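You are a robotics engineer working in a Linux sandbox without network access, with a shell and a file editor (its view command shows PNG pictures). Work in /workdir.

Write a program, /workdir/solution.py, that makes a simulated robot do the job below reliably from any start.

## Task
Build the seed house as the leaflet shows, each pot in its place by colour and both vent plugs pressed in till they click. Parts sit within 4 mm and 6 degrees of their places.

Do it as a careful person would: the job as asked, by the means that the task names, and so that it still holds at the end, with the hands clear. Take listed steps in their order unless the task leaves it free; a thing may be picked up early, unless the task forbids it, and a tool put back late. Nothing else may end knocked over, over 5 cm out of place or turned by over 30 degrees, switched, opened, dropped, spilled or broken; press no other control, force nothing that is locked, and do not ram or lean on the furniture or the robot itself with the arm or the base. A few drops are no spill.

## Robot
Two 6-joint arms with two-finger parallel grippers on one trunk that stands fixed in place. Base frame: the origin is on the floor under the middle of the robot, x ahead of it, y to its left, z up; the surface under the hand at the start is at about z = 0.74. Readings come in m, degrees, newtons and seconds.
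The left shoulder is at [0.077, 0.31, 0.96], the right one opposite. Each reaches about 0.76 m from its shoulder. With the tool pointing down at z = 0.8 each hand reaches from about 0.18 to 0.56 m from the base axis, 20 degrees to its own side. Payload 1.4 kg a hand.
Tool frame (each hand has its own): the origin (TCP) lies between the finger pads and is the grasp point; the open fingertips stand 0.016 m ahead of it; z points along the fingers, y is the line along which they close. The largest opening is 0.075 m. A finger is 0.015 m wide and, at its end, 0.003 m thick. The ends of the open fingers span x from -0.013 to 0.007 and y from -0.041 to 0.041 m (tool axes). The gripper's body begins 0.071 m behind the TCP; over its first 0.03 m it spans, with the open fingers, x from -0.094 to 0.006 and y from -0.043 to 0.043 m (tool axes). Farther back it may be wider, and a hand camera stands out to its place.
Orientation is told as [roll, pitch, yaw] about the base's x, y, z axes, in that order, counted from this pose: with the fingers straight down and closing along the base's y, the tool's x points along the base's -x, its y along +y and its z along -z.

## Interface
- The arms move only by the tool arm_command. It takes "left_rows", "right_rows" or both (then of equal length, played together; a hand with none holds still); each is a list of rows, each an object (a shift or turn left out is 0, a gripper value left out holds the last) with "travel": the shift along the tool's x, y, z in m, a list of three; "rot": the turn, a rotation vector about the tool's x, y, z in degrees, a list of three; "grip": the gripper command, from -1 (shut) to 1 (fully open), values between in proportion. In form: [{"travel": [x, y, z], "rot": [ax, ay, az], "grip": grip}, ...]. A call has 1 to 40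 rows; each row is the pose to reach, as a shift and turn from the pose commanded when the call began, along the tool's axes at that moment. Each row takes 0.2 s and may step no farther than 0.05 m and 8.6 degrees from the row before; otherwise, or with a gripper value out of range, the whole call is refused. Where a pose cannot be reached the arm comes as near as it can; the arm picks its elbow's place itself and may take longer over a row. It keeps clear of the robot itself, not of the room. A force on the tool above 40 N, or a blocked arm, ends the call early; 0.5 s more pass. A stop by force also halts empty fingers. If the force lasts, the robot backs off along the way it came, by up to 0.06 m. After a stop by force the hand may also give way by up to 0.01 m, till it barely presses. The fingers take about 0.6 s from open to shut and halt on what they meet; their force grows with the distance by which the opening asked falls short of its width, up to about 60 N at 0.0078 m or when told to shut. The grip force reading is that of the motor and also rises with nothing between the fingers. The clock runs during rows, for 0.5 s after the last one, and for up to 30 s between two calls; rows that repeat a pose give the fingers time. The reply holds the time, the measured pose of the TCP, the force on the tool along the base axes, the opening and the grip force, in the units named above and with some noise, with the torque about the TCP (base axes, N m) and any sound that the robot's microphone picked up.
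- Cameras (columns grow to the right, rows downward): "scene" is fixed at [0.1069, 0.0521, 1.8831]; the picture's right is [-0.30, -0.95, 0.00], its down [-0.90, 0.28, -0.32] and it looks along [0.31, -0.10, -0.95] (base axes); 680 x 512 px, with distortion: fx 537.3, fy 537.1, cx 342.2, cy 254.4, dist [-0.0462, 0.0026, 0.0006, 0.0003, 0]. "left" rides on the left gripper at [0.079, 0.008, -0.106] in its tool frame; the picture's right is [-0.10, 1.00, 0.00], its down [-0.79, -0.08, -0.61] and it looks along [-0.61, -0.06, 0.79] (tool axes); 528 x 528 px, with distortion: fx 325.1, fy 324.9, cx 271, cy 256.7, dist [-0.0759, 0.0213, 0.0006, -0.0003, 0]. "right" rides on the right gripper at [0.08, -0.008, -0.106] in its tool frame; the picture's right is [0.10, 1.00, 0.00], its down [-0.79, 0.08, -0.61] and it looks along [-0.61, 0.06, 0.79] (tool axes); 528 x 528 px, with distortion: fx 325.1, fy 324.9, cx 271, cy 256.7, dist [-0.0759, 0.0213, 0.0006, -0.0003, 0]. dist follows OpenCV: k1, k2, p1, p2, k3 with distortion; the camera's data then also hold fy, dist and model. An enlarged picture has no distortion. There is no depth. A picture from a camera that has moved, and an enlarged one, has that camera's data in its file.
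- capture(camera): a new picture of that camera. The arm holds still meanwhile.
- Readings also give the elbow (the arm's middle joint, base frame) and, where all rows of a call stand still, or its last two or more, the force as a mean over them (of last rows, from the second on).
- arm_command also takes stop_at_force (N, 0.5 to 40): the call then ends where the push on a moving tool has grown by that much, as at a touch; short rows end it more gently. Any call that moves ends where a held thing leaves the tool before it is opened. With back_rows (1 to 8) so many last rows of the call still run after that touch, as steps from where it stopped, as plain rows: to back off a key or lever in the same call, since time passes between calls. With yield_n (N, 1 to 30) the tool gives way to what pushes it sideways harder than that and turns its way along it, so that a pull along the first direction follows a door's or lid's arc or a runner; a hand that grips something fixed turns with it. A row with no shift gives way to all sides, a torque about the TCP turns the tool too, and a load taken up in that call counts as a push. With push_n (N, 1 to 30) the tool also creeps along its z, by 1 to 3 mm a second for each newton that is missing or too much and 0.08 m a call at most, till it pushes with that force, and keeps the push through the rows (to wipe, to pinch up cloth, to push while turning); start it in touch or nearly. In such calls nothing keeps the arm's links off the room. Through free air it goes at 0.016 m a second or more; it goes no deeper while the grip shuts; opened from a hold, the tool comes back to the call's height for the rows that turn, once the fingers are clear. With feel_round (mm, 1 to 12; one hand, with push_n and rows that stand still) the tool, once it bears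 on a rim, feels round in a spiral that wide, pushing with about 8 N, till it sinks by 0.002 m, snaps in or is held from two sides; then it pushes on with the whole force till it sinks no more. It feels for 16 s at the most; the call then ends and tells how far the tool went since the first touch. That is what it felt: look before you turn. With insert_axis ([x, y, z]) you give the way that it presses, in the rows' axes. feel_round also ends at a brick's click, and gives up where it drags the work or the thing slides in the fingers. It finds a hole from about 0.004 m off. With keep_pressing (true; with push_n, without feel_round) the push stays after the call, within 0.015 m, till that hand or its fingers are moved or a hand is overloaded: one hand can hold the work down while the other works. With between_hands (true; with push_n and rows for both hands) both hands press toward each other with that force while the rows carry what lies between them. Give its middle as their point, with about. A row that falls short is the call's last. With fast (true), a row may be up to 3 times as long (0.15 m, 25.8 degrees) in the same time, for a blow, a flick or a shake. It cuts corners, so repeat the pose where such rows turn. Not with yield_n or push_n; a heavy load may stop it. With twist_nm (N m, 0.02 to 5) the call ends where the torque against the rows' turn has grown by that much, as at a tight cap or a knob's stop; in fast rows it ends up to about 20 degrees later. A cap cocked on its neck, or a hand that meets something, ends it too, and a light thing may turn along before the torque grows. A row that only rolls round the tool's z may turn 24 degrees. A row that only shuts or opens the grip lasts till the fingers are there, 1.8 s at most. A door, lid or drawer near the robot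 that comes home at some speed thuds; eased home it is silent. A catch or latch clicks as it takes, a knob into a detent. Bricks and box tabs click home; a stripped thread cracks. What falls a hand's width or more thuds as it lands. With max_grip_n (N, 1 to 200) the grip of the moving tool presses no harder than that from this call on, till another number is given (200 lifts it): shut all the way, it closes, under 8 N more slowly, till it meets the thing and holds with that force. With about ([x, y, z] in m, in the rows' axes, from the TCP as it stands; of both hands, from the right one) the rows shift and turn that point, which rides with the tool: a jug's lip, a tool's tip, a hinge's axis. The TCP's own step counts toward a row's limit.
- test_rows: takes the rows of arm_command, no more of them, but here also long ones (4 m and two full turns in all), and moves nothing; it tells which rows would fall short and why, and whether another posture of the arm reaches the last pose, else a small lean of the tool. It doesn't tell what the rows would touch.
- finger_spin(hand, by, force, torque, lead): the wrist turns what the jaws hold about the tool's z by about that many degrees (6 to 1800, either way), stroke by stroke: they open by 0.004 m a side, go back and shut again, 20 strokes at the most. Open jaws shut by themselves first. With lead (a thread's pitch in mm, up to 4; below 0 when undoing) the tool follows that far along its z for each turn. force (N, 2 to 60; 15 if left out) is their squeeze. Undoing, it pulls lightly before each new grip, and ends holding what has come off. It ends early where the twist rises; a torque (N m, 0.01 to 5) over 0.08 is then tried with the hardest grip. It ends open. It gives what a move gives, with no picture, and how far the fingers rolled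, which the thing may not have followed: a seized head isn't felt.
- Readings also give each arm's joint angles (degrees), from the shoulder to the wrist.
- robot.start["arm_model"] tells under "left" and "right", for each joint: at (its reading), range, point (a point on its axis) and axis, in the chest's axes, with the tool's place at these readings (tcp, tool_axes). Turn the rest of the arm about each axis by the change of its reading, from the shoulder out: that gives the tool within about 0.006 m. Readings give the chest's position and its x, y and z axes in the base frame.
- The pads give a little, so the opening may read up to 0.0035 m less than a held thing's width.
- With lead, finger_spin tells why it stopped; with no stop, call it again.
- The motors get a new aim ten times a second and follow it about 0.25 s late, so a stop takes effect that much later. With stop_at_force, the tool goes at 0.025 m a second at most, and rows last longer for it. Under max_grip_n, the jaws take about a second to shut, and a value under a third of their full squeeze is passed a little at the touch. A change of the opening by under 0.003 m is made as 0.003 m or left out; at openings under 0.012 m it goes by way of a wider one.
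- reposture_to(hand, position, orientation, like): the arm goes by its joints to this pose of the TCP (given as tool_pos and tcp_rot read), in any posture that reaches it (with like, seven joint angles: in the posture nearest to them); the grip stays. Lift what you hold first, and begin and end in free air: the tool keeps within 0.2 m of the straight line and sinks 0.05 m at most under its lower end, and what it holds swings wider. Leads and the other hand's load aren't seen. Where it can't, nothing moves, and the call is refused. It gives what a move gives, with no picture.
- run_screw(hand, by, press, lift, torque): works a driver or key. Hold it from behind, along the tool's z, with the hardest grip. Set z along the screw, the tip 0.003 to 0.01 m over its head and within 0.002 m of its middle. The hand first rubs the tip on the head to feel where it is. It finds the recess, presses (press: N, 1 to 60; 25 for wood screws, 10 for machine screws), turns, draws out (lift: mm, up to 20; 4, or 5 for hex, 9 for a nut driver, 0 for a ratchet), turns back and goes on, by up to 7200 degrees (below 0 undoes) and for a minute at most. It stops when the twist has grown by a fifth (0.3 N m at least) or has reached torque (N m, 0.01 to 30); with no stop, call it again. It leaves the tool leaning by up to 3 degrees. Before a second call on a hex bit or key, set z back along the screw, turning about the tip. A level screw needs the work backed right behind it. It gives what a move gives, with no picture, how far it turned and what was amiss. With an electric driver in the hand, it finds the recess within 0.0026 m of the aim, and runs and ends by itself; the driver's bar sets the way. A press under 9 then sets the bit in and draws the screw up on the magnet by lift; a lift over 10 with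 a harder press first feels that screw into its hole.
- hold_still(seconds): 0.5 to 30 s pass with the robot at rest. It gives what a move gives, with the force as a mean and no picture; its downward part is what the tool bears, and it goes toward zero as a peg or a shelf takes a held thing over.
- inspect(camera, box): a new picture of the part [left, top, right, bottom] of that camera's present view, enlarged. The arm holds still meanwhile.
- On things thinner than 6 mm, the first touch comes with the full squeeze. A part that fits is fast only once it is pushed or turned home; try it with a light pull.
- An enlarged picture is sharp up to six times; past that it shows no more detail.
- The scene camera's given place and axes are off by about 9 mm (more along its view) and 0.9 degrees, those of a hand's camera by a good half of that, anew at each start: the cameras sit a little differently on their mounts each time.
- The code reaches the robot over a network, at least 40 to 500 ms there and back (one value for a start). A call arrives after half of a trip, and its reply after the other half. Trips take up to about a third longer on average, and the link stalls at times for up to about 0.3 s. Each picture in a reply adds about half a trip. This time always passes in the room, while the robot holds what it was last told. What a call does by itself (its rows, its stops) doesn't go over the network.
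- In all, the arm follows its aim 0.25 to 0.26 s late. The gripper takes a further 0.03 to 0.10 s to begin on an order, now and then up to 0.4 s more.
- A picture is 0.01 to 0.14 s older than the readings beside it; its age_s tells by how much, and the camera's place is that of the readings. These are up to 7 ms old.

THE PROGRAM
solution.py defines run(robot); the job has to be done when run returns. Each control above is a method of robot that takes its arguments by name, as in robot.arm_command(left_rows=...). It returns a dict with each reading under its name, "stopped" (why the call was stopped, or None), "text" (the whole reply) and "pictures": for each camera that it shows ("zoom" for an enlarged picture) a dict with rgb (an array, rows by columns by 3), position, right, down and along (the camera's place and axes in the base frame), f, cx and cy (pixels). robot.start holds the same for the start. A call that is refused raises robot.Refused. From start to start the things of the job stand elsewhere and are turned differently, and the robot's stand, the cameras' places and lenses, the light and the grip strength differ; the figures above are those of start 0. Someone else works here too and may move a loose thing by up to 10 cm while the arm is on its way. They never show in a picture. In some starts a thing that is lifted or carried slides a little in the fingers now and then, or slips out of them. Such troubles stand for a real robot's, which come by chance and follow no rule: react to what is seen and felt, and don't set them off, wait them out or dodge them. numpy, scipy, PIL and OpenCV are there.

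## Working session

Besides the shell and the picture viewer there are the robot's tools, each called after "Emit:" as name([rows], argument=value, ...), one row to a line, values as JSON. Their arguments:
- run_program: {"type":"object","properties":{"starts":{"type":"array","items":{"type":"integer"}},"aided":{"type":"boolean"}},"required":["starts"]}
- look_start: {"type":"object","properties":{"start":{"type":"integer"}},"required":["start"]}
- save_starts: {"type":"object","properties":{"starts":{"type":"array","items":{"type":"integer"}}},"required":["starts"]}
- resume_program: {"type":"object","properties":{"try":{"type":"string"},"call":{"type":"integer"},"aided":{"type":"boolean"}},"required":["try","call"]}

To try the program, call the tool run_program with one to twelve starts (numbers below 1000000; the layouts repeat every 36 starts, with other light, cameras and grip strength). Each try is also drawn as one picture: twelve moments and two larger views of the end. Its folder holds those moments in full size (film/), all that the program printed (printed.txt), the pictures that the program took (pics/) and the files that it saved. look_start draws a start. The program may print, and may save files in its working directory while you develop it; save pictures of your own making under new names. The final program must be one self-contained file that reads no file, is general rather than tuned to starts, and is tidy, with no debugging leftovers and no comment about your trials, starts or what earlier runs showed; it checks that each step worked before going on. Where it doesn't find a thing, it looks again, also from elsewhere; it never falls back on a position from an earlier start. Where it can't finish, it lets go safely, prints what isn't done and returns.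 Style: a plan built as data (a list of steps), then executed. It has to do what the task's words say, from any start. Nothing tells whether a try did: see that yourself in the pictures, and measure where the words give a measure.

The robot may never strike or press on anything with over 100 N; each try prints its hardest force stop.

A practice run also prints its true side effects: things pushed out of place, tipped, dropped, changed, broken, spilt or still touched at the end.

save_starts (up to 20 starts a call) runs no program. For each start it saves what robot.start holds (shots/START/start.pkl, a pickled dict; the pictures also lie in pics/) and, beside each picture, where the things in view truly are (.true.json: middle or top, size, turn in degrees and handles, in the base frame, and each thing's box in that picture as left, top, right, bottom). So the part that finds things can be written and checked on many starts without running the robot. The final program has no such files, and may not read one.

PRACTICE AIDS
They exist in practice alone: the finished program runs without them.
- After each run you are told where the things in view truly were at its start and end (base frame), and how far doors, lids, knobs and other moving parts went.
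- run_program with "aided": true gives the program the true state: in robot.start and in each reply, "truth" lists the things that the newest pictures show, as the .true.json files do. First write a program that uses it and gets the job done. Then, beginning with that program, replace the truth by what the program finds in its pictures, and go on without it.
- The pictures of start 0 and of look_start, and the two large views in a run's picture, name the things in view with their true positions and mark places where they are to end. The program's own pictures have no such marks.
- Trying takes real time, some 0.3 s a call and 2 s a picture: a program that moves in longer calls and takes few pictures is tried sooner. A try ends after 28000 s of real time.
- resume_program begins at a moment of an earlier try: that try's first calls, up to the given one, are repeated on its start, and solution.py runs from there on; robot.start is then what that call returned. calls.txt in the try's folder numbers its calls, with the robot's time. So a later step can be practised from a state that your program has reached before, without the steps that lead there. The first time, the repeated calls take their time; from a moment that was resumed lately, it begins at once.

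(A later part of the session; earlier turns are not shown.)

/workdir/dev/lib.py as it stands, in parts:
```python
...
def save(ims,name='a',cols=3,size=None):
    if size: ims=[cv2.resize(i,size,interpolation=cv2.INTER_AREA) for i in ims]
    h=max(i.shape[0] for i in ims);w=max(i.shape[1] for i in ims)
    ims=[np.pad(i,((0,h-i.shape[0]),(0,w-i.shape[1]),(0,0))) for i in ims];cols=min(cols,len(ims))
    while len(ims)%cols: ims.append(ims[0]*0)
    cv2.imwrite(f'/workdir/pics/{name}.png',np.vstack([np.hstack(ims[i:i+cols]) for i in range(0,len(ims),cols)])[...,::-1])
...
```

Emit:
run_program(starts=[213,214,215,216,217,218,219,220,221,222,237,243])

```text
start 213: the program ran to its end; ended at 1119 s after 608 calls; force stops 0; side effects: none; picture: runs/065_start213/film.png
truly, at the start (base frame, m): seed house base middle [0.414, 0.1, 0.754], turned -90.0 degrees; seedling pot middle [0.245, 0.213, 0.763], turned -150.0 degrees; seedling pot middle [0.416, 0.285, 0.763], turned -112.0 degrees; seedling pot middle [0.253, 0.382, 0.763], turned 141.0 degrees; seedling pot middle [0.417, 0.378, 0.763], turned -13.0 degrees; seedling pot middle [0.347, 0.391, 0.763], turned 109.0 degrees; seedling pot middle [0.311, 0.289, 0.763], turned 131.0 degrees; corner post middle [0.424, -0.284, 0.808], turned -78.0 degrees; corner post middle [0.475, -0.273, 0.808], turned -78.0 degrees; corner post middle [0.373, -0.296, 0.808], turned -78.0 degrees; corner post middle [0.322, -0.307, 0.808], turned -78.0 degrees; long pane middle [0.439, -0.186, 0.796], turned 8.0 degrees; long pane middle [0.434, -0.15, 0.796], turned 8.0 degrees; short pane middle [0.429, -0.114, 0.796], turned 8.0 degrees; short pane middle [0.425, -0.079, 0.796], turned 8.0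 degrees; seed house roof middle [0.372, 0.582, 0.758], turned 67.0 degrees
truly, at the end (base frame, m): seed house base middle [0.414, 0.1, 0.754], turned -90.0 degrees; seedling pot middle [0.382, 0.101, 0.773], turned 150.0 degrees; seedling pot middle [0.382, 0.037, 0.773], turned 113.0 degrees; seedling pot middle [0.382, 0.164, 0.773], turned 80.0 degrees; seedling pot middle [0.446, 0.037, 0.773], turned -88.0 degrees; seedling pot middle [0.446, 0.164, 0.773], turned 94.0 degrees; seedling pot middle [0.446, 0.101, 0.773], turned 57.0 degrees; corner post middle [0.34, 0.205, 0.808], turned 90.0 degrees; corner post middle [0.34, -0.005, 0.808], turned -90.0 degrees; corner post middle [0.49, -0.005, 0.808], turned 0.0 degrees; corner post middle [0.49, 0.205, 0.808], turned -90.0 degrees; long pane middle [0.34, 0.101, 0.818], turned 90.0 degrees; long pane middle [0.49, 0.101, 0.818], turned -90.0 degrees; short pane middle [0.415, -0.005, 0.818], turned 0.0 degrees; short pane middle [0.415, 0.206, 0.818], turned 0.0 degrees; seed house roof middle [0.414, 0.101, 0.881], turned -90.0 degrees
The seed house is built.

start 214: the program ran to its end; ended at 1146 s after 624 calls; force stops 0; side effects: none; picture: runs/065_start214/film.png
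truly, at the start (base frame, m): seed house base middle [0.464, 0.0, 0.754], turned -90.0 degrees; seedling pot middle [0.281, 0.011, 0.763], turned 43.0 degrees; seedling pot middle [0.551, 0.208, 0.763], turned -29.0 degrees; seedling pot middle [0.285, 0.182, 0.763], turned -4.0 degrees; seedling pot middle [0.535, 0.311, 0.763], turned 136.0 degrees; seedling pot middle [0.353, 0.293, 0.763], turned -102.0 degrees; seedling pot middle [0.458, 0.2, 0.763], turned 146.0 degrees; corner post middle [0.524, -0.379, 0.808], turned -68.0 degrees; corner post middle [0.572, -0.359, 0.808], turned -68.0 degrees; corner post middle [0.475, -0.398, 0.808], turned -68.0 degrees; corner post middle [0.427, -0.417, 0.808], turned -68.0 degrees; long pane middle [0.406, -0.274, 0.796], turned 3.0 degrees; long pane middle [0.404, -0.238, 0.796], turned 3.0 degrees; short pane middle [0.402, -0.202, 0.796], turned 3.0 degrees; short pane middle [0.4, -0.166, 0.796], turned 3.0 degrees; seed house roof middle [0.457, 0.456, 0.758], turned -178.0 degrees
truly, at the end (base frame, m): seed house base middle [0.334, -0.001, 0.754], turned -80.0 degrees; seedling pot middle [0.355, 0.067, 0.773], turned 53.0 degrees; seedling pot middle [0.313, -0.068, 0.773], turned -139.0 degrees; seedling pot middle [0.291, 0.058, 0.773], turned 70.0 degrees; seedling pot middle [0.302, -0.005, 0.773], turned 133.0 degrees; corner post middle [0.426, -0.092, 0.808], turned -80.0 degrees; corner post middle [0.278, -0.116, 0.808], turned -81.0 degrees; corner post middle [0.243, 0.09, 0.808], turned 9.0 degrees; corner post middle [0.391, 0.115, 0.808], turned -80.0 degrees; long pane middle [0.408, 0.012, 0.818], turned 99.0 degrees; long pane middle [0.26, -0.013, 0.818], turned 99.0 degrees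; short pane middle [0.317, 0.102, 0.818], turned 10.0 degrees; short pane middle [0.351, -0.104, 0.818], turned 10.0 degrees; seed house roof middle [0.333, 0.0, 0.881], turned 100.0 degrees; vent plug middle [0.322, 0.067, 0.882], turned -111.0 degrees; vent plug middle [0.345, -0.067, 0.882], turned 160.0 degrees
set the plugs in the vents: the fingers have missed the plug
The seed house is built.

start 215: the program ran to its end; ended at 1129 s after 609 calls; force stops 0; side effects: none; picture: runs/065_start215/film.png
truly, at the start (base frame, m): seed house base middle [0.493, -0.004, 0.754], turned 164.0 degrees; seedling pot middle [0.263, 0.133, 0.763], turned 129.0 degrees; seedling pot middle [0.485, 0.181, 0.763], turned -24.0 degrees; seedling pot middle [0.286, 0.343, 0.763], turned -99.0 degrees; seedling pot middle [0.475, 0.259, 0.763], turned 52.0 degrees; seedling pot middle [0.306, 0.257, 0.763], turned 111.0 degrees; seedling pot middle [0.355, 0.176, 0.763], turned -167.0 degrees; corner post middle [0.492, -0.406, 0.808], turned -112.0 degrees; corner post middle [0.54, -0.425, 0.808], turned -112.0 degrees; corner post middle [0.444, -0.386, 0.808], turned -112.0 degrees; corner post middle [0.395, -0.367, 0.808], turned -112.0 degrees; long pane middle [0.539, -0.286, 0.796], turned 8.0 degrees; long pane middle [0.534, -0.25, 0.796], turned 8.0 degrees; short pane middle [0.529, -0.215, 0.796], turned 8.0 degrees; short pane middle [0.524, -0.179, 0.796], turned 8.0 degrees; seed house roof middle [0.564, 0.434, 0.758], turned -92.0 degrees
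truly, at the end (base frame, m): seed house base middle [0.355, -0.036, 0.754], turned -179.0 degrees; seedling pot middle [0.419, -0.068, 0.773], turned 100.0 degrees; seedling pot middle [0.289, -0.005, 0.773], turned 80.0 degrees; seedling pot middle [0.291, -0.069, 0.773], turned -98.0 degrees; seedling pot middle [0.417, -0.003, 0.773], turned -21.0 degrees; seedling pot middle [0.353, -0.004, 0.773], turned 157.0 degrees; seedling pot middle [0.355, -0.068, 0.773], turned -166.0 degrees; corner post middle [0.249, 0.037, 0.808], turned 1.0 degrees; corner post middle [0.252, -0.114, 0.808], turned -89.0 degrees; corner post middle [0.462, -0.109, 0.808], turned -89.0 degrees; corner post middle [0.458, 0.041, 0.808], turned -89.0 degrees; long pane middle [0.353, 0.038, 0.818], turned 1.0 degrees; long pane middle [0.357, -0.111, 0.818], turned 1.0 degrees; short pane middle [0.46, -0.034, 0.818], turned 91.0 degrees; short pane middle [0.25, -0.04, 0.818], turned 92.0 degrees; seed house roof middle [0.356, -0.035, 0.881], turned -178.0 degrees
set the front row of pots: the orange pot is not where it was
The seed house is built.

start 216: the program ran to its end; ended at 1258 s after 569 calls; force stops 0; side effects: none; picture: runs/065_start216/film.png
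truly, at the start (base frame, m): seed house base middle [0.5, -0.016, 0.754], turned 17.0 degrees; seedling pot middle [0.279, 0.008, 0.763], turned 113.0 degrees; seedling pot middle [0.476, 0.172, 0.763], turned -38.0 degrees; seedling pot middle [0.371, 0.35, 0.763], turned 139.0 degrees; seedling pot middle [0.503, 0.279, 0.763], turned 78.0 degrees; seedling pot middle [0.402, 0.271, 0.763], turned -133.0 degrees; seedling pot middle [0.312, 0.174, 0.763], turned 158.0 degrees; corner post middle [0.447, -0.399, 0.808], turned -92.0 degrees; corner post middle [0.499, -0.402, 0.808], turned -92.0 degrees; corner post middle [0.395, -0.397, 0.808], turned -92.0 degrees; corner post middle [0.343, -0.395, 0.808], turned -92.0 degrees; long pane middle [0.436, -0.294, 0.796], turned -5.0 degrees; long pane middle [0.439, -0.258, 0.796], turned -5.0 degrees; short pane middle [0.442, -0.223, 0.796], turned -5.0 degrees; short pane middle [0.445, -0.187, 0.796], turned -5.0 degrees; seed house roof middle [0.544, 0.467, 0.758], turned -71.0 degrees
truly, at the end (base frame, m): seed house base middle [0.358, -0.042, 0.754], turned 0.0 degrees; seedling pot middle [0.294, -0.007, 0.773], turned 125.0 degrees; seedling pot middle [0.421, -0.073, 0.773], turned -68.0 degrees; seedling pot middle [0.421, -0.009, 0.773], turned 109.0 degrees; seedling pot middle [0.293, -0.072, 0.773], turned 47.0 degrees; seedling pot middle [0.357, -0.072, 0.773], turned -179.0 degrees; seedling pot middle [0.357, -0.009, 0.773], turned 158.0 degrees; corner post middle [0.253, -0.115, 0.808], turned 0.0 degrees; corner post middle [0.254, 0.035, 0.808], turned 0.0 degrees; corner post middle [0.463, -0.117, 0.808], turned -90.0 degrees; corner post middle [0.463, 0.033, 0.808], turned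 -90.0 degrees; long pane middle [0.359, 0.033, 0.818], turned -1.0 degrees; long pane middle [0.358, -0.117, 0.818], turned 0.0 degrees; short pane middle [0.463, -0.043, 0.818], turned 90.0 degrees; short pane middle [0.253, -0.041, 0.818], turned 90.0 degrees; seed house roof middle [0.359, -0.041, 0.881], turned 180.0 degrees
The seed house is built.

start 217: the program ran to its end; ended at 1122 s after 589 calls; force stops 0; side effects: none; picture: runs/065_start217/film.png
truly, at the start (base frame, m): seed house base middle [0.464, 0.05, 0.754], turned -90.0 degrees; seedling pot middle [0.31, 0.173, 0.763], turned -89.0 degrees; seedling pot middle [0.476, 0.231, 0.763], turned -53.0 degrees; seedling pot middle [0.267, 0.327, 0.763], turned 21.0 degrees; seedling pot middle [0.473, 0.328, 0.763], turned -48.0 degrees; seedling pot middle [0.375, 0.32, 0.763], turned 104.0 degrees; seedling pot middle [0.389, 0.227, 0.763], turned 138.0 degrees; corner post middle [0.526, -0.322, 0.808], turned -82.0 degrees; corner post middle [0.577, -0.315, 0.808], turned -82.0 degrees; corner post middle [0.475, -0.33, 0.808], turned -82.0 degrees; corner post middle [0.423, -0.337, 0.808], turned -82.0 degrees; long pane middle [0.459, -0.223, 0.796], turned -1.0 degrees; long pane middle [0.46, -0.187, 0.796], turned -1.0 degrees; short pane middle [0.46, -0.151, 0.796], turned -1.0 degrees; short pane middle [0.461, -0.115, 0.796], turned -1.0 degrees; seed house roof middle [0.446, 0.5, 0.758], turned -16.0 degrees
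truly, at the end (base frame, m): seed house base middle [0.351, 0.059, 0.754], turned -89.0 degrees; seedling pot middle [0.382, 0.125, 0.773], turned -87.0 degrees; seedling pot middle [0.32, -0.005, 0.773], turned -160.0 degrees; seedling pot middle [0.317, 0.123, 0.773], turned -38.0 degrees; seedling pot middle [0.384, -0.003, 0.773], turned -107.0 degrees; seedling pot middle [0.319, 0.059, 0.773], turned -30.0 degrees; seedling pot middle [0.382, 0.06, 0.773], turned 139.0 degrees; corner post middle [0.429, -0.044, 0.808], turned -89.0 degrees; corner post middle [0.279, -0.048, 0.808], turned 1.0 degrees; corner post middle [0.275, 0.162, 0.808], turned 1.0 degrees; corner post middle [0.424, 0.165, 0.808], turned 1.0 degrees; long pane middle [0.426, 0.06, 0.818], turned 91.0 degrees; long pane middle [0.277, 0.056, 0.818], turned 91.0 degrees; short pane middle [0.355, -0.046, 0.818], turned 2.0 degrees; short pane middle [0.35, 0.164, 0.818], turned 1.0 degrees; seed house roof middle [0.352, 0.058, 0.881], turned -89.0 degrees
set the front row of pots: the orange pot is not where it was
The seed house is built.

start 218: the program ran to its end; ended at 1178 s after 660 calls; force stops 0; side effects: none; picture: runs/065_start218/film.png
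truly, at the start (base frame, m): seed house base middle [0.495, 0.036, 0.754], turned 87.0 degrees; seedling pot middle [0.226, 0.125, 0.763], turned -10.0 degrees; seedling pot middle [0.353, 0.135, 0.763], turned -3.0 degrees; seedling pot middle [0.379, 0.376, 0.763], turned 21.0 degrees; seedling pot middle [0.466, 0.292, 0.763], turned -23.0 degrees; seedling pot middle [0.222, 0.261, 0.763], turned 93.0 degrees; seedling pot middle [0.33, 0.237, 0.763], turned 132.0 degrees; corner post middle [0.465, -0.349, 0.808], turned -65.0 degrees; corner post middle [0.512, -0.327, 0.808], turned -65.0 degrees; corner post middle [0.418, -0.371, 0.808], turned -65.0 degrees; corner post middle [0.371, -0.393, 0.808], turned -65.0 degrees; long pane middle [0.392, -0.246, 0.796], turned -3.0 degrees; long pane middle [0.394, -0.21, 0.796], turned -3.0 degrees; short pane middle [0.396, -0.174, 0.796], turned -3.0 degrees; short pane middle [0.398, -0.138, 0.796], turned -3.0 degrees; seed house roof middle [0.396, 0.549, 0.758], turned 167.0 degrees
truly, at the end (base frame, m): seed house base middle [0.351, 0.041, 0.754], turned 81.0 degrees; seedling pot middle [0.38, 0.037, 0.773], turned 56.0 degrees; seedling pot middle [0.39, 0.1, 0.773], turned 64.0 degrees; seedling pot middle [0.327, 0.11, 0.773], turned -78.0 degrees; seedling pot middle [0.371, -0.026, 0.773], turned -62.0 degrees; seedling pot middle [0.308, -0.016, 0.773], turned 160.0 degrees; seedling pot middle [0.317, 0.047, 0.773], turned 63.0 degrees; corner post middle [0.408, -0.074, 0.808], turned -99.0 degrees; corner post middle [0.26, -0.051, 0.808], turned -9.0 degrees; corner post middle [0.292, 0.157, 0.808], turned -9.0 degrees; corner post middle [0.44, 0.134, 0.808], turned -9.0 degrees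; long pane middle [0.424, 0.03, 0.818], turned 81.0 degrees; long pane middle [0.276, 0.053, 0.818], turned 81.0 degrees; short pane middle [0.334, -0.062, 0.818], turned -8.0 degrees; short pane middle [0.366, 0.145, 0.818], turned -9.0 degrees; seed house roof middle [0.349, 0.042, 0.881], turned 81.0 degrees
put the roof on: the fingers have missed the roof
The seed house is built.

start 219: the program ran to its end; ended at 938 s after 558 calls; force stops 0; side effects: none; picture: runs/065_start219/film.png
truly, at the start (base frame, m): seed house base middle [0.526, 0.065, 0.754], turned 3.0 degrees; seedling pot middle [0.315, 0.267, 0.763], turned -16.0 degrees; seedling pot middle [0.489, 0.263, 0.763], turned -68.0 degrees; seedling pot middle [0.338, 0.356, 0.763], turned -140.0 degrees; seedling pot middle [0.549, 0.378, 0.763], turned 58.0 degrees; seedling pot middle [0.471, 0.339, 0.763], turned 109.0 degrees; seedling pot middle [0.328, 0.179, 0.763], turned -116.0 degrees; corner post middle [0.456, -0.279, 0.808], turned -100.0 degrees; corner post middle [0.508, -0.288, 0.808], turned -100.0 degrees; corner post middle [0.405, -0.271, 0.808], turned -100.0 degrees; corner post middle [0.354, -0.262, 0.808], turned -100.0 degrees; long pane middle [0.589, -0.188, 0.796], turned 6.0 degrees; long pane middle [0.586, -0.152, 0.796], turned 6.0 degrees; short pane middle [0.582, -0.117, 0.796], turned 6.0 degrees; short pane middle [0.579, -0.081, 0.796], turned 6.0 degrees; seed house roof middle [0.509, 0.573, 0.758], turned -127.0 degrees
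truly, at the end (base frame, m): seed house base middle [0.362, -0.062, 0.754], turned 89.0 degrees; seedling pot middle [0.393, 0.003, 0.773], turned -1.0 degrees; seedling pot middle [0.327, -0.125, 0.773], turned -113.0 degrees; seedling pot middle [0.329, 0.004, 0.773], turned -171.0 degrees; seedling pot middle [0.392, -0.125, 0.773], turned -18.0 degrees; seedling pot middle [0.328, -0.061, 0.773], turned -42.0 degrees; seedling pot middle [0.392, -0.062, 0.773], turned -161.0 degrees; corner post middle [0.435, -0.168, 0.808], turned -91.0 degrees; corner post middle [0.285, -0.166, 0.808], turned -91.0 degrees; corner post middle [0.287, 0.044, 0.808], turned -1.0 degrees; corner post middle [0.437, 0.042, 0.808], turned -91.0 degrees; long pane middle [0.436, -0.063, 0.818], turned 89.0 degrees; long pane middle [0.286, -0.062, 0.818], turned 89.0 degrees; short pane middle [0.363, 0.043, 0.818], turned 0.0 degrees; short pane middle [0.361, -0.167, 0.818], turned 0.0 degrees; seed house roof middle [0.361, -0.062, 0.881], turned 89.0 degrees
set the front row of pots: the base is not where it was
The seed house is built.

start 220: the program ran to its end; ended at 891 s after 519 calls; force stops 0; side effects: none; picture: runs/065_start220/film.png
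truly, at the start (base frame, m): seed house base middle [0.398, 0.046, 0.754], turned -83.0 degrees; seedling pot middle [0.212, 0.17, 0.763], turned -101.0 degrees; seedling pot middle [0.421, 0.23, 0.763], turned -43.0 degrees; seedling pot middle [0.238, 0.259, 0.763], turned 14.0 degrees; seedling pot middle [0.415, 0.32, 0.763], turned 88.0 degrees; seedling pot middle [0.312, 0.326, 0.763], turned -145.0 degrees; seedling pot middle [0.325, 0.231, 0.763], turned 131.0 degrees; corner post middle [0.399, -0.359, 0.808], turned -110.0 degrees; corner post middle [0.448, -0.376, 0.808], turned -110.0 degrees; corner post middle [0.35, -0.341, 0.808], turned -110.0 degrees; corner post middle [0.301, -0.323, 0.808], turned -110.0 degrees; long pane middle [0.342, -0.25, 0.796], turned -2.0 degrees; long pane middle [0.343, -0.214, 0.796], turned -2.0 degrees; short pane middle [0.344, -0.178, 0.796], turned -2.0 degrees; short pane middle [0.346, -0.142, 0.796], turned -2.0 degrees; seed house roof middle [0.41, 0.468, 0.758], turned -1.0 degrees
truly, at the end (base frame, m): seed house base middle [0.335, 0.035, 0.754], turned -100.0 degrees; seedling pot middle [0.304, 0.041, 0.773], turned 113.0 degrees; seedling pot middle [0.293, -0.022, 0.773], turned 121.0 degrees; seedling pot middle [0.315, 0.104, 0.773], turned 65.0 degrees; seedling pot middle [0.356, -0.033, 0.773], turned 19.0 degrees; seedling pot middle [0.377, 0.093, 0.773], turned -170.0 degrees; seedling pot middle [0.366, 0.03, 0.773], turned 77.0 degrees; corner post middle [0.393, -0.081, 0.808], turned -100.0 degrees; corner post middle [0.245, -0.057, 0.808], turned -10.0 degrees; corner post middle [0.428, 0.125, 0.808], turned -10.0 degrees; corner post middle [0.28, 0.151, 0.808], turned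 -9.0 degrees; long pane middle [0.41, 0.022, 0.818], turned 80.0 degrees; long pane middle [0.262, 0.047, 0.818], turned 80.0 degrees; short pane middle [0.319, -0.069, 0.818], turned -9.0 degrees; short pane middle [0.353, 0.139, 0.818], turned -10.0 degrees; seed house roof middle [0.337, 0.034, 0.881], turned -100.0 degrees
set the front row of pots: the orange pot is not where it was
The seed house is built.

start 221: the program ran to its end; ended at 1383 s after 693 calls; force stops 0; side effects: none; picture: runs/065_start221/film.png
truly, at the start (base frame, m): seed house base middle [0.464, 0.0, 0.754], turned -90.0 degrees; seedling pot middle [0.284, 0.194, 0.763], turned -158.0 degrees; seedling pot middle [0.484, 0.191, 0.763], turned -81.0 degrees; seedling pot middle [0.285, 0.299, 0.763], turned -54.0 degrees; seedling pot middle [0.507, 0.287, 0.763], turned -63.0 degrees; seedling pot middle [0.377, 0.259, 0.763], turned 87.0 degrees; seedling pot middle [0.288, 0.1, 0.763], turned 172.0 degrees; corner post middle [0.507, -0.41, 0.808], turned -86.0 degrees; corner post middle [0.558, -0.406, 0.808], turned -86.0 degrees; corner post middle [0.455, -0.413, 0.808], turned -86.0 degrees; corner post middle [0.403, -0.417, 0.808], turned -86.0 degrees; long pane middle [0.386, -0.297, 0.796], turned -5.0 degrees; long pane middle [0.389, -0.261, 0.796], turned -5.0 degrees; short pane middle [0.392, -0.225, 0.796], turned -5.0 degrees; short pane middle [0.394, -0.189, 0.796], turned -5.0 degrees; seed house roof middle [0.487, 0.447, 0.758], turned 14.0 degrees
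truly, at the end (base frame, m): seed house base middle [0.332, -0.021, 0.754], turned -91.0 degrees; seedling pot middle [0.3, -0.02, 0.773], turned 96.0 degrees; seedling pot middle [0.299, -0.084, 0.773], turned 113.0 degrees; seedling pot middle [0.301, 0.044, 0.773], turned -85.0 degrees; seedling pot middle [0.362, -0.085, 0.773], turned -124.0 degrees; seedling pot middle [0.365, 0.043, 0.773], turned 55.0 degrees; seedling pot middle [0.364, -0.021, 0.773], turned 110.0 degrees; corner post middle [0.406, -0.128, 0.808], turned -90.0 degrees; corner post middle [0.255, -0.125, 0.809], turned -91.0 degrees; corner post middle [0.26, 0.085, 0.808], turned -1.0 degrees; corner post middle [0.41, 0.082, 0.808], turned -1.0 degrees; long pane middle [0.407, -0.024, 0.818], turned 89.0 degrees; long pane middle [0.257, -0.02, 0.818], turned 89.0 degrees; short pane middle [0.335, 0.083, 0.818], turned -1.0 degrees; short pane middle [0.331, -0.126, 0.818], turned -1.0 degrees; seed house roof middle [0.328, -0.022, 0.885], turned -90.0 degrees
put the roof on: the base is not where it was
set the plugs in the vents: the base is not where it was
The seed house is built.

start 222: the program ran to its end; ended at 1050 s after 704 calls; force stops 0; side effects: none; picture: runs/065_start222/film.png
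truly, at the start (base frame, m): seed house base middle [0.446, -0.002, 0.754], turned -91.0 degrees; seedling pot middle [0.275, 0.147, 0.763], turned 137.0 degrees; seedling pot middle [0.471, 0.175, 0.763], turned -42.0 degrees; seedling pot middle [0.312, 0.266, 0.763], turned -175.0 degrees; seedling pot middle [0.493, 0.284, 0.763], turned 34.0 degrees; seedling pot middle [0.398, 0.288, 0.763], turned 96.0 degrees; seedling pot middle [0.35, 0.194, 0.763], turned 174.0 degrees; corner post middle [0.418, -0.385, 0.808], turned -74.0 degrees; corner post middle [0.468, -0.371, 0.808], turned -74.0 degrees; corner post middle [0.368, -0.4, 0.808], turned -74.0 degrees; corner post middle [0.318, -0.414, 0.808], turned -74.0 degrees; long pane middle [0.481, -0.289, 0.796], turned 13.0 degrees; long pane middle [0.473, -0.253, 0.796], turned 13.0 degrees; short pane middle [0.465, -0.218, 0.796], turned 13.0 degrees; short pane middle [0.458, -0.183, 0.796], turned 13.0 degrees; seed house roof middle [0.395, 0.48, 0.758], turned -68.0 degrees
truly, at the end (base frame, m): seed house base middle [0.336, -0.018, 0.754], turned -90.0 degrees; seedling pot middle [0.305, -0.017, 0.773], turned 78.0 degrees; seedling pot middle [0.368, -0.017, 0.773], turned -58.0 degrees; seedling pot middle [0.304, 0.046, 0.773], turned 125.0 degrees; seedling pot middle [0.368, -0.082, 0.773], turned -26.0 degrees; seedling pot middle [0.368, 0.046, 0.773], turned 50.0 degrees; seedling pot middle [0.305, -0.081, 0.773], turned 1.0 degrees; corner post middle [0.262, -0.123, 0.808], turned -90.0 degrees; corner post middle [0.412, -0.123, 0.808], turned -90.0 degrees; corner post middle [0.412, 0.087, 0.808], turned 0.0 degrees; long pane middle [0.412, -0.017, 0.818], turned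 90.0 degrees; short pane middle [0.338, 0.087, 0.818], turned 0.0 degrees; short pane middle [0.337, -0.123, 0.818], turned 0.0 degrees; seed house roof middle [0.336, -0.018, 0.881], turned 90.0 degrees; vent plug middle [0.336, -0.086, 0.882], turned 91.0 degrees; vent plug middle [0.337, 0.05, 0.882], turned -121.0 degrees
set the back row of pots: the orange pot is not where it was
slide the long panes in: the left arm fell short: out of reach
The seed house is built.

start 237: the program ran to its end; ended at 1216 s after 652 calls; force stops 0; side effects: none; picture: runs/065_start237/film.png
truly, at the start (base frame, m): seed house base middle [0.282, 0.042, 0.754], turned 11.0 degrees; seedling pot middle [0.208, 0.237, 0.763], turned -67.0 degrees; seedling pot middle [0.49, 0.106, 0.763], turned -16.0 degrees; seedling pot middle [0.226, 0.397, 0.763], turned 138.0 degrees; seedling pot middle [0.366, 0.314, 0.763], turned 74.0 degrees; seedling pot middle [0.258, 0.318, 0.763], turned 112.0 degrees; seedling pot middle [0.402, 0.228, 0.763], turned 156.0 degrees; corner post middle [0.454, -0.348, 0.808], turned -73.0 degrees; corner post middle [0.504, -0.332, 0.808], turned -73.0 degrees; corner post middle [0.404, -0.363, 0.808], turned -73.0 degrees; corner post middle [0.354, -0.378, 0.808], turned -73.0 degrees; long pane middle [0.389, -0.232, 0.796], turned -2.0 degrees; long pane middle [0.39, -0.196, 0.796], turned -2.0 degrees; short pane middle [0.391, -0.16, 0.796], turned -2.0 degrees; short pane middle [0.392, -0.124, 0.796], turned -2.0 degrees; seed house roof middle [0.463, 0.503, 0.758], turned -45.0 degrees
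truly, at the end (base frame, m): seed house base middle [0.324, 0.066, 0.754], turned 91.0 degrees; seedling pot middle [0.355, 0.002, 0.773], turned 124.0 degrees; seedling pot middle [0.29, 0.13, 0.773], turned -1.0 degrees; seedling pot middle [0.291, 0.002, 0.773], turned -6.0 degrees; seedling pot middle [0.291, 0.066, 0.773], turned 158.0 degrees; corner post middle [0.249, -0.04, 0.808], turned 1.0 degrees; corner post middle [0.4, -0.038, 0.808], turned -89.0 degrees; corner post middle [0.247, 0.17, 0.808], turned 1.0 degrees; corner post middle [0.397, 0.171, 0.808], turned 1.0 degrees; long pane middle [0.398, 0.067, 0.818], turned 91.0 degrees; long pane middle [0.248, 0.065, 0.818], turned 91.0 degrees; short pane middle [0.325, -0.039, 0.818], turned 0.0 degrees; short pane middle [0.323, 0.171, 0.818], turned 1.0 degrees; seed house roof middle [0.322, 0.067, 0.881], turned -89.0 degrees; vent plug middle [0.321, 0.135, 0.882], turned -158.0 degrees; vent plug middle [0.323, -0.001, 0.882], turned -112.0 degrees
The seed house is built.

start 243: the program ran to its end; ended at 2753 s after 2331 calls; force stops 0; side effects: none; picture: runs/065_start243/film.png
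truly, at the start (base frame, m): seed house base middle [0.548, -0.061, 0.754], turned -92.0 degrees; seedling pot middle [0.359, -0.028, 0.763], turned -21.0 degrees; seedling pot middle [0.474, 0.151, 0.763], turned -50.0 degrees; seedling pot middle [0.277, 0.079, 0.763], turned -54.0 degrees; seedling pot middle [0.551, 0.203, 0.763], turned 179.0 degrees; seedling pot middle [0.357, 0.165, 0.763], turned 76.0 degrees; seedling pot middle [0.386, 0.049, 0.763], turned -165.0 degrees; corner post middle [0.519, -0.471, 0.808], turned -113.0 degrees; corner post middle [0.567, -0.492, 0.808], turned -113.0 degrees; corner post middle [0.471, -0.451, 0.808], turned -113.0 degrees; corner post middle [0.423, -0.43, 0.808], turned -113.0 degrees; long pane middle [0.436, -0.352, 0.796], turned 1.0 degrees; long pane middle [0.435, -0.316, 0.796], turned 1.0 degrees; short pane middle [0.434, -0.28, 0.796], turned 1.0 degrees; short pane middle [0.433, -0.244, 0.796], turned 1.0 degrees; seed house roof middle [0.493, 0.434, 0.758], turned 178.0 degrees
truly, at the end (base frame, m): seed house base middle [0.335, -0.081, 0.754], turned -81.0 degrees; seedling pot middle [0.303, -0.087, 0.773], turned -87.0 degrees; seedling pot middle [0.367, -0.076, 0.773], turned -116.0 degrees; seedling pot middle [0.293, -0.022, 0.773], turned 15.0 degrees; seedling pot middle [0.377, -0.138, 0.773], turned 128.0 degrees; seedling pot middle [0.355, -0.012, 0.773], turned 51.0 degrees; seedling pot middle [0.314, -0.148, 0.773], turned -174.0 degrees; corner post middle [0.426, -0.172, 0.808], turned -81.0 degrees; corner post middle [0.392, 0.035, 0.808], turned -81.0 degrees; long pane middle [0.409, -0.069, 0.818], turned 100.0 degrees; short pane middle [0.352, -0.185, 0.818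], turned 9.0 degrees; seed house roof middle [0.334, -0.081, 0.881], turned 100.0 degrees; vent plug middle [0.323, -0.014, 0.882], turned -118.0 degrees; vent plug middle [0.346, -0.148, 0.882], turned 142.0 degrees; post holder middle [0.494, -0.46, 0.753], turned -114.0 degrees; pane holder middle [0.434, -0.299, 0.752], turned 2.0 degrees
set the base within reach: the right arm fell short: stopped in row 6 (right hand): the held thing left the tool; the commanded pose is now the measured one
put the roof on: the left arm fell short: stopped in row 7 (left hand): the held thing left the tool; the commanded pose is now the measured one
put the roof on: the roof does not go in
put the roof on: the roof does not go in
put the roof on: the roof does not go in
The seed house is built.
```

```bash
cd /workdir; md5sum solution.py; python3 - <<'E'
from PIL import Image,ImageDraw
import glob
runs=sorted(glob.glob('runs/065_start*'))
o=Image.new('RGB',(4*470,3*380))
for i,r in enumerate(runs):
    f=sorted(glob.glob(r+'/film/*.png'))[-1]
    m=Image.open(f).convert('RGB').crop((130,70,450,330)).resize((470,380),Image.LANCZOS);ImageDraw.Draw(m).text((4,4),r[-3:],fill='yellow');o.paste(m,(i%4*470,i//4*380))
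o.save('pics/a.png')
E
```

```text
b76a79ee90b0d8be3c8cfc5ab18788be  solution.py
```

View /workdir/pics/a.png

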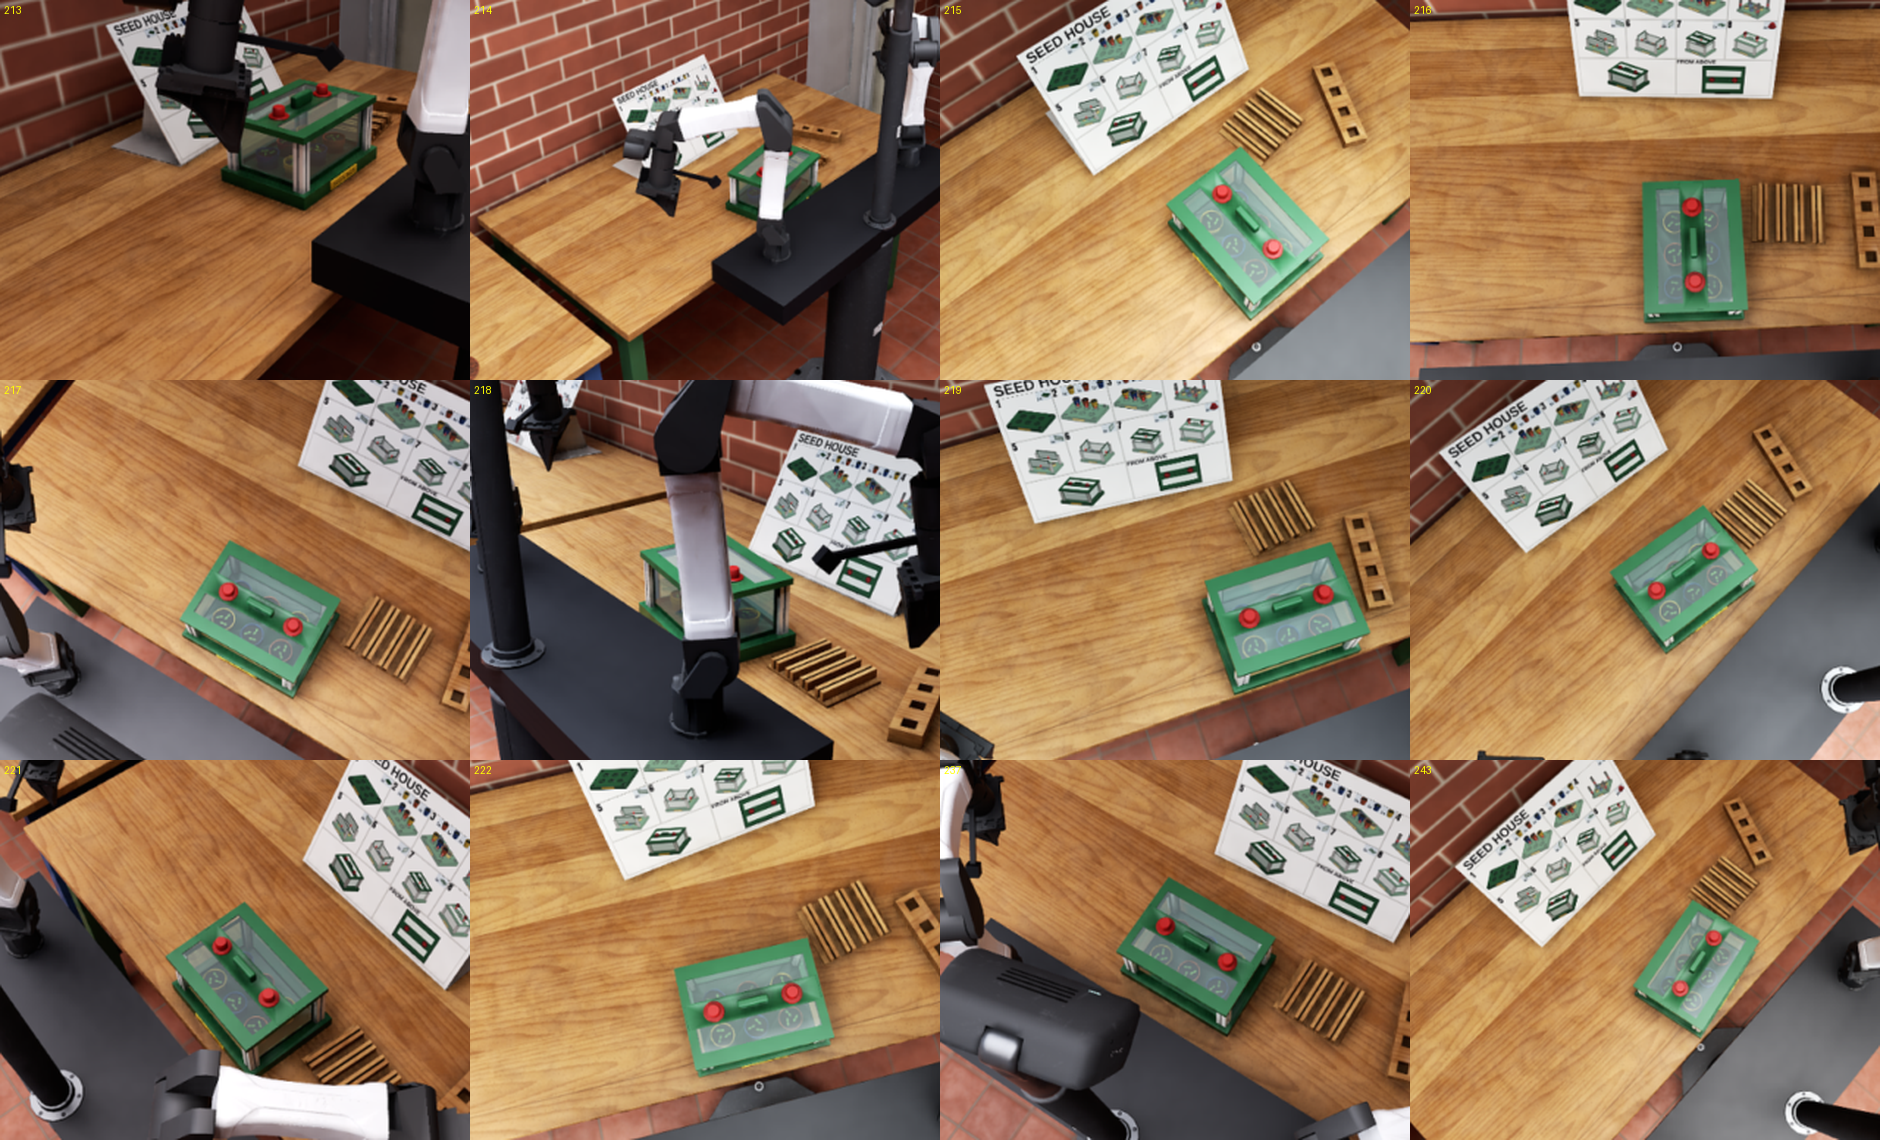

